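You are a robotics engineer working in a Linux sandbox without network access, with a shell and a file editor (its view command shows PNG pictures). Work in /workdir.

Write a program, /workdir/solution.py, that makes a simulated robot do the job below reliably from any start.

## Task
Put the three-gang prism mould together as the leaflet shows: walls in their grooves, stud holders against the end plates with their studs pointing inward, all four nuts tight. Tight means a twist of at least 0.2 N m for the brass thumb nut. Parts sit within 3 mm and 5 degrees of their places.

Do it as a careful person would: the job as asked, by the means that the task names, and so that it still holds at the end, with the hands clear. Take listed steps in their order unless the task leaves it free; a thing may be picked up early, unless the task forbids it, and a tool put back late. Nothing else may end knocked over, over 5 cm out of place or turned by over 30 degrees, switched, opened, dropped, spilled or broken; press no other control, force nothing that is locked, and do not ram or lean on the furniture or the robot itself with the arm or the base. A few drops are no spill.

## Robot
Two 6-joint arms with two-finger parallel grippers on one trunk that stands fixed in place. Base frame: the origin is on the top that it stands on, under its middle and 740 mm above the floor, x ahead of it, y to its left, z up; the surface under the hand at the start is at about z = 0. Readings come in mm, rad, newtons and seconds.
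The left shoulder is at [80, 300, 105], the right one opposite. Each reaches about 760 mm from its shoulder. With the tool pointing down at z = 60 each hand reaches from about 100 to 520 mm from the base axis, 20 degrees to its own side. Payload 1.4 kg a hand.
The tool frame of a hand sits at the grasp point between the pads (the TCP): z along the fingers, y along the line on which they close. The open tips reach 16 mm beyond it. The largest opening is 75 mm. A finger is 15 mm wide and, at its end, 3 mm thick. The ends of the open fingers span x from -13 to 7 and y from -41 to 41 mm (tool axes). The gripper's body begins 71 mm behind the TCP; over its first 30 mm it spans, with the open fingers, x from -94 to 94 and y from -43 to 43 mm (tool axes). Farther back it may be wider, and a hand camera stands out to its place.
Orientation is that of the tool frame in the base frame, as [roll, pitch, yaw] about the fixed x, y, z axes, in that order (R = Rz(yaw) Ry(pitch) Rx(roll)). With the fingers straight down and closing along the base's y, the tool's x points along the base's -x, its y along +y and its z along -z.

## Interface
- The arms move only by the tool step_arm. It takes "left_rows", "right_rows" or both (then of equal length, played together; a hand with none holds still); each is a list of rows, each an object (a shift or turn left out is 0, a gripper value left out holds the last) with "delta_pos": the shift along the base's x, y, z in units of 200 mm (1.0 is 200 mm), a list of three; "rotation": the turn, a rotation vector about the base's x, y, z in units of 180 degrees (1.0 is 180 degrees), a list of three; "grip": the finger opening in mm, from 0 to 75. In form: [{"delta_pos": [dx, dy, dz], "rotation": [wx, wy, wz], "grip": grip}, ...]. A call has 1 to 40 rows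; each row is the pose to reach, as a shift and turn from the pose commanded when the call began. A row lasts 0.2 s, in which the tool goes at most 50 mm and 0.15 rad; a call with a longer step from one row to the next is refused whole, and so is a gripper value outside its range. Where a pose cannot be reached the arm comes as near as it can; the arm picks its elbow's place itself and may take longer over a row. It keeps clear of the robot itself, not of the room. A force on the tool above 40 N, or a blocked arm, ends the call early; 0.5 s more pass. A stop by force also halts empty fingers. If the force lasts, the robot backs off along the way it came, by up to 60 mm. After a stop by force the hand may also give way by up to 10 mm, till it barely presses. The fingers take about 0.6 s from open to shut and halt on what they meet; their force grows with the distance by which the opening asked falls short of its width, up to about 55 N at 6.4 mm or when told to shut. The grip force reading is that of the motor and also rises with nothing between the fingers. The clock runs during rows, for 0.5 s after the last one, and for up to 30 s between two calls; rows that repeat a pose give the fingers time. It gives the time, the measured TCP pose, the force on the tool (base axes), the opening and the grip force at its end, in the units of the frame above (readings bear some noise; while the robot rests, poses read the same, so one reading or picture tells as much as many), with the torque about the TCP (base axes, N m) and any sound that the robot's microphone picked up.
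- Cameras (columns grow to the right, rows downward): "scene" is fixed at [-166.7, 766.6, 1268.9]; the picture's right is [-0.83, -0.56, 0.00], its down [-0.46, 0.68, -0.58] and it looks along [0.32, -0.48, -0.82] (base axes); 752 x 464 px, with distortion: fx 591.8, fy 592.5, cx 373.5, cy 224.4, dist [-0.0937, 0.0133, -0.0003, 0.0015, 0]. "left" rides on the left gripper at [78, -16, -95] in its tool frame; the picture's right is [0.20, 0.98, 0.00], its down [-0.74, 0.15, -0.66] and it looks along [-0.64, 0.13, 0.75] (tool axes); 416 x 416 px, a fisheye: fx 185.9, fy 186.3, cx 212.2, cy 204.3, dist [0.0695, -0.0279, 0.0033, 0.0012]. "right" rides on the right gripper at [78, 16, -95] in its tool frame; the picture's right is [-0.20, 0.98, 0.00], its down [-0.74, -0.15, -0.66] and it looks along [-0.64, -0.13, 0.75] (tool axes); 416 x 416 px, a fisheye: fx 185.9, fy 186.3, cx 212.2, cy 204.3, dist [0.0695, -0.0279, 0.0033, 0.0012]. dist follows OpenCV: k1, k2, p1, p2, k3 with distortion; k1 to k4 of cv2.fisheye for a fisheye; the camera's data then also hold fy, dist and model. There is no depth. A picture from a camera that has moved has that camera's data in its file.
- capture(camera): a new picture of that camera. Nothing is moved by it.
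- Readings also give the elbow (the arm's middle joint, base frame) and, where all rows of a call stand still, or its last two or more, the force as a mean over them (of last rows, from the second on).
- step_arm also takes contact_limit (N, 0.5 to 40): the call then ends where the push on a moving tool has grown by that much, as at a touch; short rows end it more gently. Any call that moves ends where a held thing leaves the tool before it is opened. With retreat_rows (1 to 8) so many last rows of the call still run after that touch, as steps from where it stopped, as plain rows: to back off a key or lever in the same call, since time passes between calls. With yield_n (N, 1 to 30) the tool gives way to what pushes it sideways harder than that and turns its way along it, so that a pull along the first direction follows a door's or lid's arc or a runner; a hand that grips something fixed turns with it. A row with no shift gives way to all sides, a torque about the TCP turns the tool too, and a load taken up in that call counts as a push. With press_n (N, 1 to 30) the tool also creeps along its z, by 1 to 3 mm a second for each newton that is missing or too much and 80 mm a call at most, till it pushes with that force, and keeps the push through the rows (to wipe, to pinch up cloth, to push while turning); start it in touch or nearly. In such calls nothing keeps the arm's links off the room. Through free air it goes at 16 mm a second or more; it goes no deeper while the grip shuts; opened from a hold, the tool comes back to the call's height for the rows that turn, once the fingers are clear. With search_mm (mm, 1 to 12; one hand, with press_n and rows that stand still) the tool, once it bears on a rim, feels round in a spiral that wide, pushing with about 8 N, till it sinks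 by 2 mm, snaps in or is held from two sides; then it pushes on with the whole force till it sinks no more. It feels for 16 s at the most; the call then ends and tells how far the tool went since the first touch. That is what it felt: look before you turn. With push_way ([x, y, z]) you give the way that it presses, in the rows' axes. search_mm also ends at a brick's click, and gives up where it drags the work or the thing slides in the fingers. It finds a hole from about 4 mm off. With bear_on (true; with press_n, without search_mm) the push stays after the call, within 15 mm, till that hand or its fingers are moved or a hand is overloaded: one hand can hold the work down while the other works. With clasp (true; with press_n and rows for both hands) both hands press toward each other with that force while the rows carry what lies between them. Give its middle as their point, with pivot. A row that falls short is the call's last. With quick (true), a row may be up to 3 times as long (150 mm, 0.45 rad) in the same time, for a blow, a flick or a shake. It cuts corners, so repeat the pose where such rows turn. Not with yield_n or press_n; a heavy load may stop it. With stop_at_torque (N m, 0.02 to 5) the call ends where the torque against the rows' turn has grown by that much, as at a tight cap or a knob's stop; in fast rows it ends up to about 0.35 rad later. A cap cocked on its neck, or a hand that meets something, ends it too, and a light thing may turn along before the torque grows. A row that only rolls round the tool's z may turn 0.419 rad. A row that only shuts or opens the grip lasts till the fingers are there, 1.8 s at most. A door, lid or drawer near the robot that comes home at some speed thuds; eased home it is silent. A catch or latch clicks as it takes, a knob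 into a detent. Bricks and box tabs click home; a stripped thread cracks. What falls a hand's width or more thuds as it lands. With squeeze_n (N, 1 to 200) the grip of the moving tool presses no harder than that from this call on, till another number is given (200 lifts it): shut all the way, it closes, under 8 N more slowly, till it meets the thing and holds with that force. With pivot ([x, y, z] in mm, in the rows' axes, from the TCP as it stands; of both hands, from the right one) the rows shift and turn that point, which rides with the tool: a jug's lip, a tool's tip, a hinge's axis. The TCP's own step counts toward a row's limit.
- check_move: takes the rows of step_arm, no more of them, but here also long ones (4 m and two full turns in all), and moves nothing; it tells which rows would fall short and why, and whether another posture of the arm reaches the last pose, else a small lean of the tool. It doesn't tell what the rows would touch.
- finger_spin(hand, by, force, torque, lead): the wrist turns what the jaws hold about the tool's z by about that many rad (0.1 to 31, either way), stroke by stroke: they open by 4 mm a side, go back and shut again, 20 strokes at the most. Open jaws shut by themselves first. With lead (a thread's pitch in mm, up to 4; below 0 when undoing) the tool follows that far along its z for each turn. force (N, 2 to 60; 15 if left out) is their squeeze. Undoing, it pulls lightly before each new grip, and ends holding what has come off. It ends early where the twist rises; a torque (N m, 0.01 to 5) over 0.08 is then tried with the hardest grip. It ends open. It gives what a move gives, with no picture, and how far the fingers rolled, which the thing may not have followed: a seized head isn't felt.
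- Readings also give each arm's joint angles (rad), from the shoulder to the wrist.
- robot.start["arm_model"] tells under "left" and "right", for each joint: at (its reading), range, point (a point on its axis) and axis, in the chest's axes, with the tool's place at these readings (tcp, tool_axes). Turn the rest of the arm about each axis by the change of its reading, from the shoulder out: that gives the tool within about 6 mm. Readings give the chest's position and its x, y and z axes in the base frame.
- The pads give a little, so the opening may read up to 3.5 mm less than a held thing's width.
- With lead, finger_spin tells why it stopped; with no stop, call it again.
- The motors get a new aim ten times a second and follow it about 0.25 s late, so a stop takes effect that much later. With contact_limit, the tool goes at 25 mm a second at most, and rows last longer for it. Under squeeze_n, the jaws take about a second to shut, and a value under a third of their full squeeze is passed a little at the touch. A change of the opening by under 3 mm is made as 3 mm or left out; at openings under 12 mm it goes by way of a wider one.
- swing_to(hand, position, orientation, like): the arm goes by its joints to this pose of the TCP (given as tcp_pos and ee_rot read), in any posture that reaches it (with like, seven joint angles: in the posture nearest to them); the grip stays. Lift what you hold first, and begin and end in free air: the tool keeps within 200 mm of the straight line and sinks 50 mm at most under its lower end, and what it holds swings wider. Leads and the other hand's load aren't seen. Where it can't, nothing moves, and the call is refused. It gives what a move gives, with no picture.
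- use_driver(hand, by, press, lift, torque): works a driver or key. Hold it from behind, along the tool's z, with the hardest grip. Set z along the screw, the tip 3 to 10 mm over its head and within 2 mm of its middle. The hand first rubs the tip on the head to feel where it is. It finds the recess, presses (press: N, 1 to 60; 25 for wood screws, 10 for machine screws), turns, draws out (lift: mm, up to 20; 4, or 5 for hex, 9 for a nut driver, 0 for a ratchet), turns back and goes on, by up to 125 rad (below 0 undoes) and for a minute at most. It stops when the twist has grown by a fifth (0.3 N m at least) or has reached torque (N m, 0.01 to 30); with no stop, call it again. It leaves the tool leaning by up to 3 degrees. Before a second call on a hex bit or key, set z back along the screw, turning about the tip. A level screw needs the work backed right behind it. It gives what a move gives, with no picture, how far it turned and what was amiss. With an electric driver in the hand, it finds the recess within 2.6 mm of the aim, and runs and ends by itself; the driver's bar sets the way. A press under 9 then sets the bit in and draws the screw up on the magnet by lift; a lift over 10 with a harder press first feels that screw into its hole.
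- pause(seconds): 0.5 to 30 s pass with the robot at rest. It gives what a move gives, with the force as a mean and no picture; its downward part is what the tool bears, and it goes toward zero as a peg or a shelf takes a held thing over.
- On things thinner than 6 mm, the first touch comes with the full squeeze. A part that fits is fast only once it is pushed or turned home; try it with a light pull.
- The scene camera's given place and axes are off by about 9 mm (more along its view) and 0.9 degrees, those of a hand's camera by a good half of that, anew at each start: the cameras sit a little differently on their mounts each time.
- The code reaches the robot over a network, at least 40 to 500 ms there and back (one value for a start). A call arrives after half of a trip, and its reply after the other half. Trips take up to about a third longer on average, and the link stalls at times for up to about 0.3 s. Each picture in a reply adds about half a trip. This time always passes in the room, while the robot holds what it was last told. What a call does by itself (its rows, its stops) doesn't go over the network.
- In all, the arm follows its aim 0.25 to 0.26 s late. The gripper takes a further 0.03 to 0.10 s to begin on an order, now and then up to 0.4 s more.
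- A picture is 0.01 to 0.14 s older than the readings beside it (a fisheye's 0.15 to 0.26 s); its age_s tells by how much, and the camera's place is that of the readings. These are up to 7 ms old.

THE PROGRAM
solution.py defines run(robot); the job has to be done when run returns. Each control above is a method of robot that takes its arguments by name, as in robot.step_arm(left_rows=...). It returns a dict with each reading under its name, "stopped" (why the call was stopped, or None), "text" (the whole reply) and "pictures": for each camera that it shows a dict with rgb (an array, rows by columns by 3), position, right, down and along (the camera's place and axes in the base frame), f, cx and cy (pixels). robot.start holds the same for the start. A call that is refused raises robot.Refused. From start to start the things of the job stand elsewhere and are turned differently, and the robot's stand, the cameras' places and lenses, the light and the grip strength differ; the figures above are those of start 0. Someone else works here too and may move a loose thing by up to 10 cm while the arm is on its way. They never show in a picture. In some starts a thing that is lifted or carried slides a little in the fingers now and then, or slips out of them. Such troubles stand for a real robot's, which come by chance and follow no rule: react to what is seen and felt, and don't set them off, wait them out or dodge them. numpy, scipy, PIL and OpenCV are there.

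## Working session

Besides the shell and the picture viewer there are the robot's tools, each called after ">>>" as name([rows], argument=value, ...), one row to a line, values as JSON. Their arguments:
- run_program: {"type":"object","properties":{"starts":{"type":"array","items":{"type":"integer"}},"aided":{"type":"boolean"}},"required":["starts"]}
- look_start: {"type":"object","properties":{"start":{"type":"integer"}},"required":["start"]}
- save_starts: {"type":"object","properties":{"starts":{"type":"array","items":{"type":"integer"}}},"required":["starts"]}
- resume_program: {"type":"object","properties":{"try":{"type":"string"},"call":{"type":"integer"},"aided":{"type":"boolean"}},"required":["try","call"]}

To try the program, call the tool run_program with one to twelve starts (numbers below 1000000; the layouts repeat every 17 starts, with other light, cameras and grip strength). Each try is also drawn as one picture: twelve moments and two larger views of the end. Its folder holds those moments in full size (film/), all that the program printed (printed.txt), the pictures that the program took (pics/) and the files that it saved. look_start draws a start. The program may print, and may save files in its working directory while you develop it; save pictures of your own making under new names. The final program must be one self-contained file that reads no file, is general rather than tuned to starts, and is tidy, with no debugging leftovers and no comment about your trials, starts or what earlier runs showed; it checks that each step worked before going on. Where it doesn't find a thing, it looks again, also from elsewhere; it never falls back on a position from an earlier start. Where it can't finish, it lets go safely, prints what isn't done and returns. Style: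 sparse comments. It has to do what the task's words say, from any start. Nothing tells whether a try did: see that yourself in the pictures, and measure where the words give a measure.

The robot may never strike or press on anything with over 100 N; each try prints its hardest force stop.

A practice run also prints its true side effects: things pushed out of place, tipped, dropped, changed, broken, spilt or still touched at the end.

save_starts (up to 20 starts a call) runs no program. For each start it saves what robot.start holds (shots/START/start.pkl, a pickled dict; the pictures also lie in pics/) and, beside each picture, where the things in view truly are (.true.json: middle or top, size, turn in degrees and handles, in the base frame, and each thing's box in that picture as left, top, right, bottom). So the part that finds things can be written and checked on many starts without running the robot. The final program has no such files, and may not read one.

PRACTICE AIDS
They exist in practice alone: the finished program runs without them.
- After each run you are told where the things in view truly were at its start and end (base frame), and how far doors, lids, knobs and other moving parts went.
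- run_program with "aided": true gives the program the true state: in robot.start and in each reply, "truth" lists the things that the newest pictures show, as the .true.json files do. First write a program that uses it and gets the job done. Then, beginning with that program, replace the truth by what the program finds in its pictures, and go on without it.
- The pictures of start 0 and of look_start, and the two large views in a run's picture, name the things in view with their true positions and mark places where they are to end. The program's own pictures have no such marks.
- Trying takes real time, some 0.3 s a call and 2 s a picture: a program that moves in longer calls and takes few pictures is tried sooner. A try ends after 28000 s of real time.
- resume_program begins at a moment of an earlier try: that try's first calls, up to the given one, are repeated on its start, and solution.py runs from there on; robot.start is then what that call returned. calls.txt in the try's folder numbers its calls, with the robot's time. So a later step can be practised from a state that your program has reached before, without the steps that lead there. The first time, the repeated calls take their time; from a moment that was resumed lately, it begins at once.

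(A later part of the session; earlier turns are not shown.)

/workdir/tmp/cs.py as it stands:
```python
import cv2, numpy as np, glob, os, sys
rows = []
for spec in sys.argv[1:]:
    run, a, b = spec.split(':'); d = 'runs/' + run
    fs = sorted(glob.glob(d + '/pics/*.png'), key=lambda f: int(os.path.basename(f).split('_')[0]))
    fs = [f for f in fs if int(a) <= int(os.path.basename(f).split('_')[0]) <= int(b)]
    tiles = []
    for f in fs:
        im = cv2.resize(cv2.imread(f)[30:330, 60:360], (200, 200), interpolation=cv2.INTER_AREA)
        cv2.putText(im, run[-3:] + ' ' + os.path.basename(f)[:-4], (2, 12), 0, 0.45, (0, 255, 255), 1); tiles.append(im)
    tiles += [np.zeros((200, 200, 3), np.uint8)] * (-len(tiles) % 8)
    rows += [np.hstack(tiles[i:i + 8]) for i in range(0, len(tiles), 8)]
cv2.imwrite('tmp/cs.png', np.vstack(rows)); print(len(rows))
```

View /workdir/tmp/shut.png

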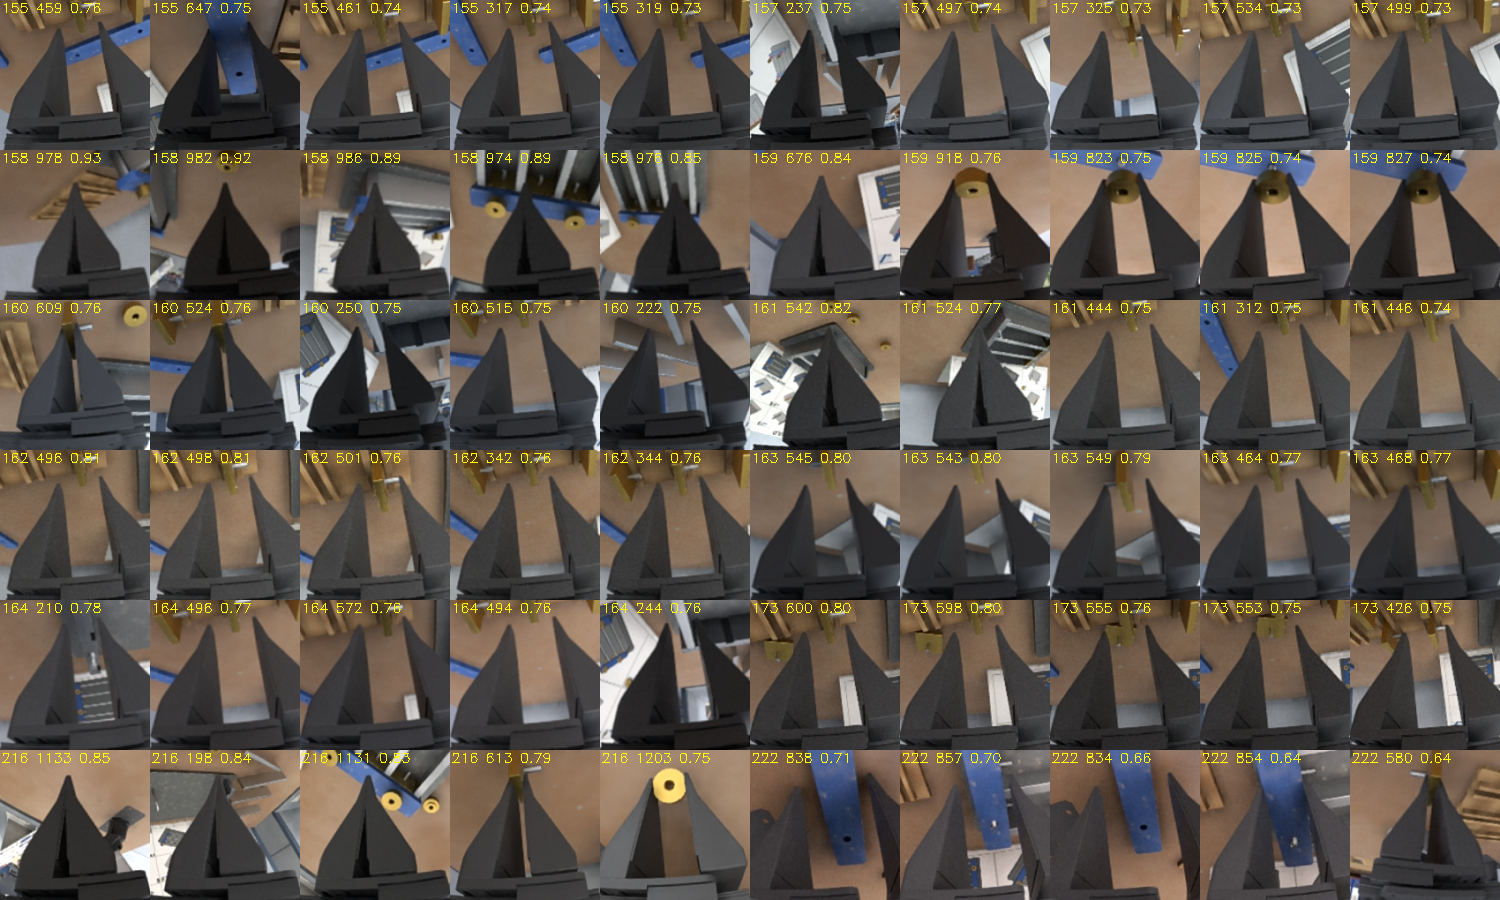

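View /workdir/tmp/a.png

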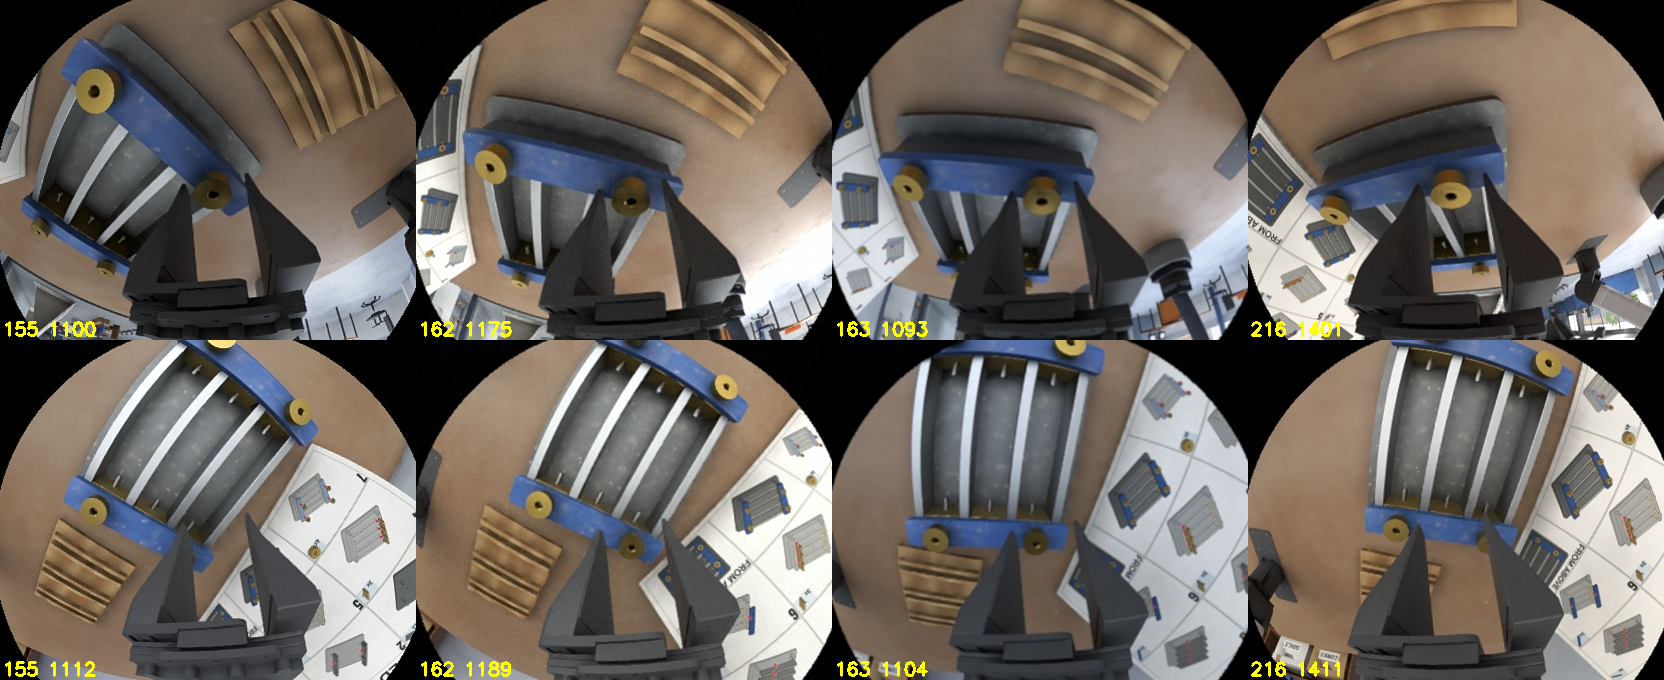

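```bash
cd /workdir; python3 tmp/cs.py 065_start158:955:995 065_start159:660:690 065_start161:505:550 065_start216:180:205 065_start216:1112:1140
```

```text
9
```

View /workdir/tmp/cs.png

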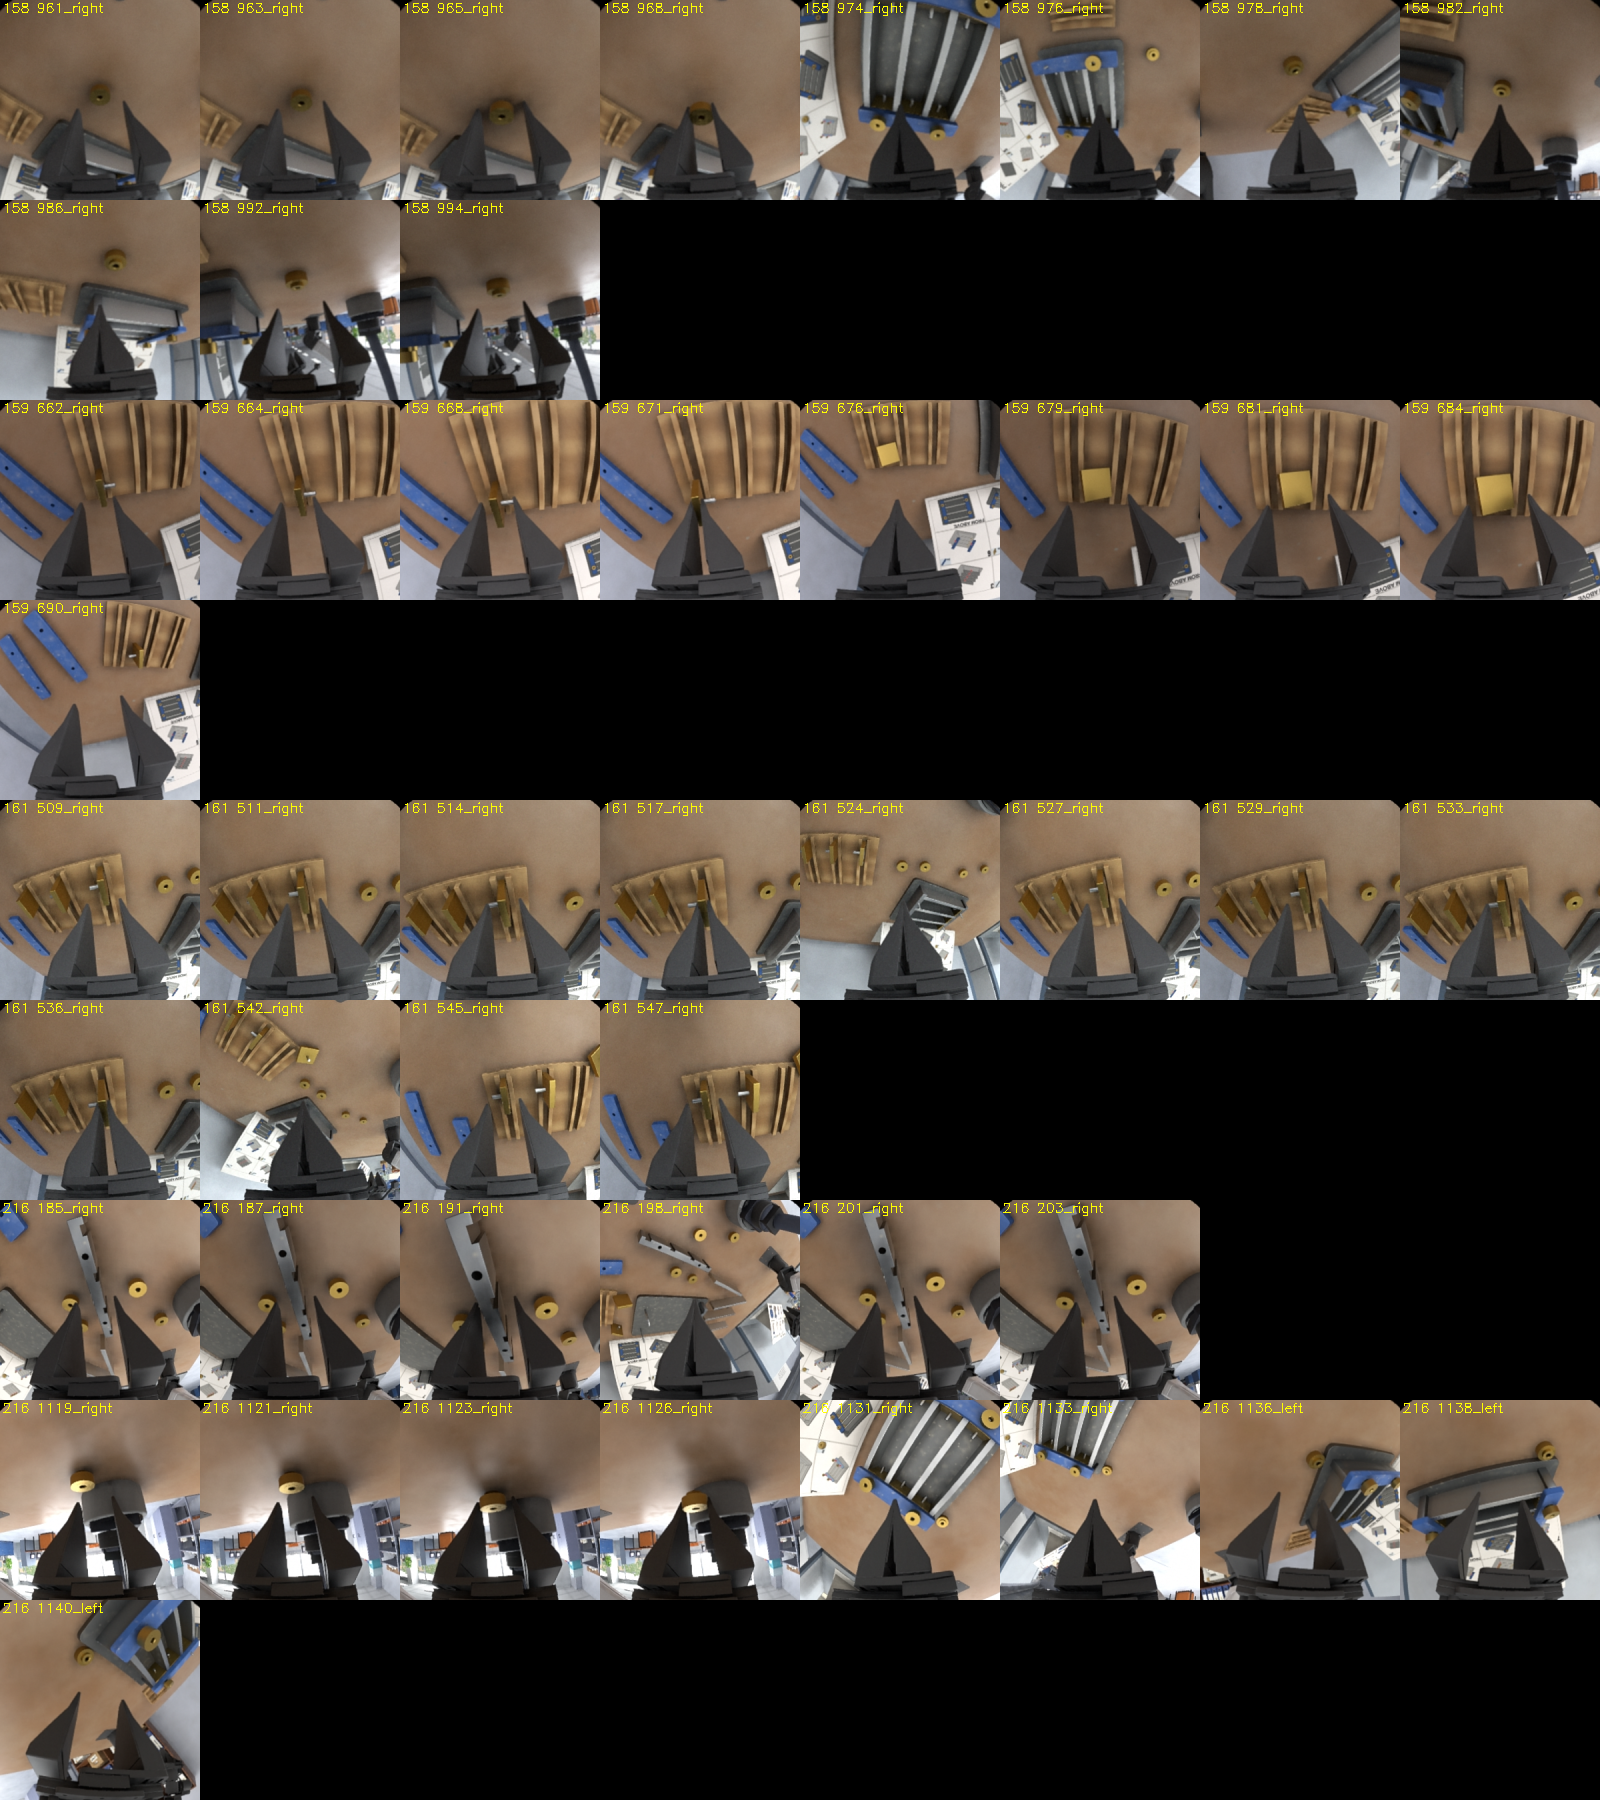

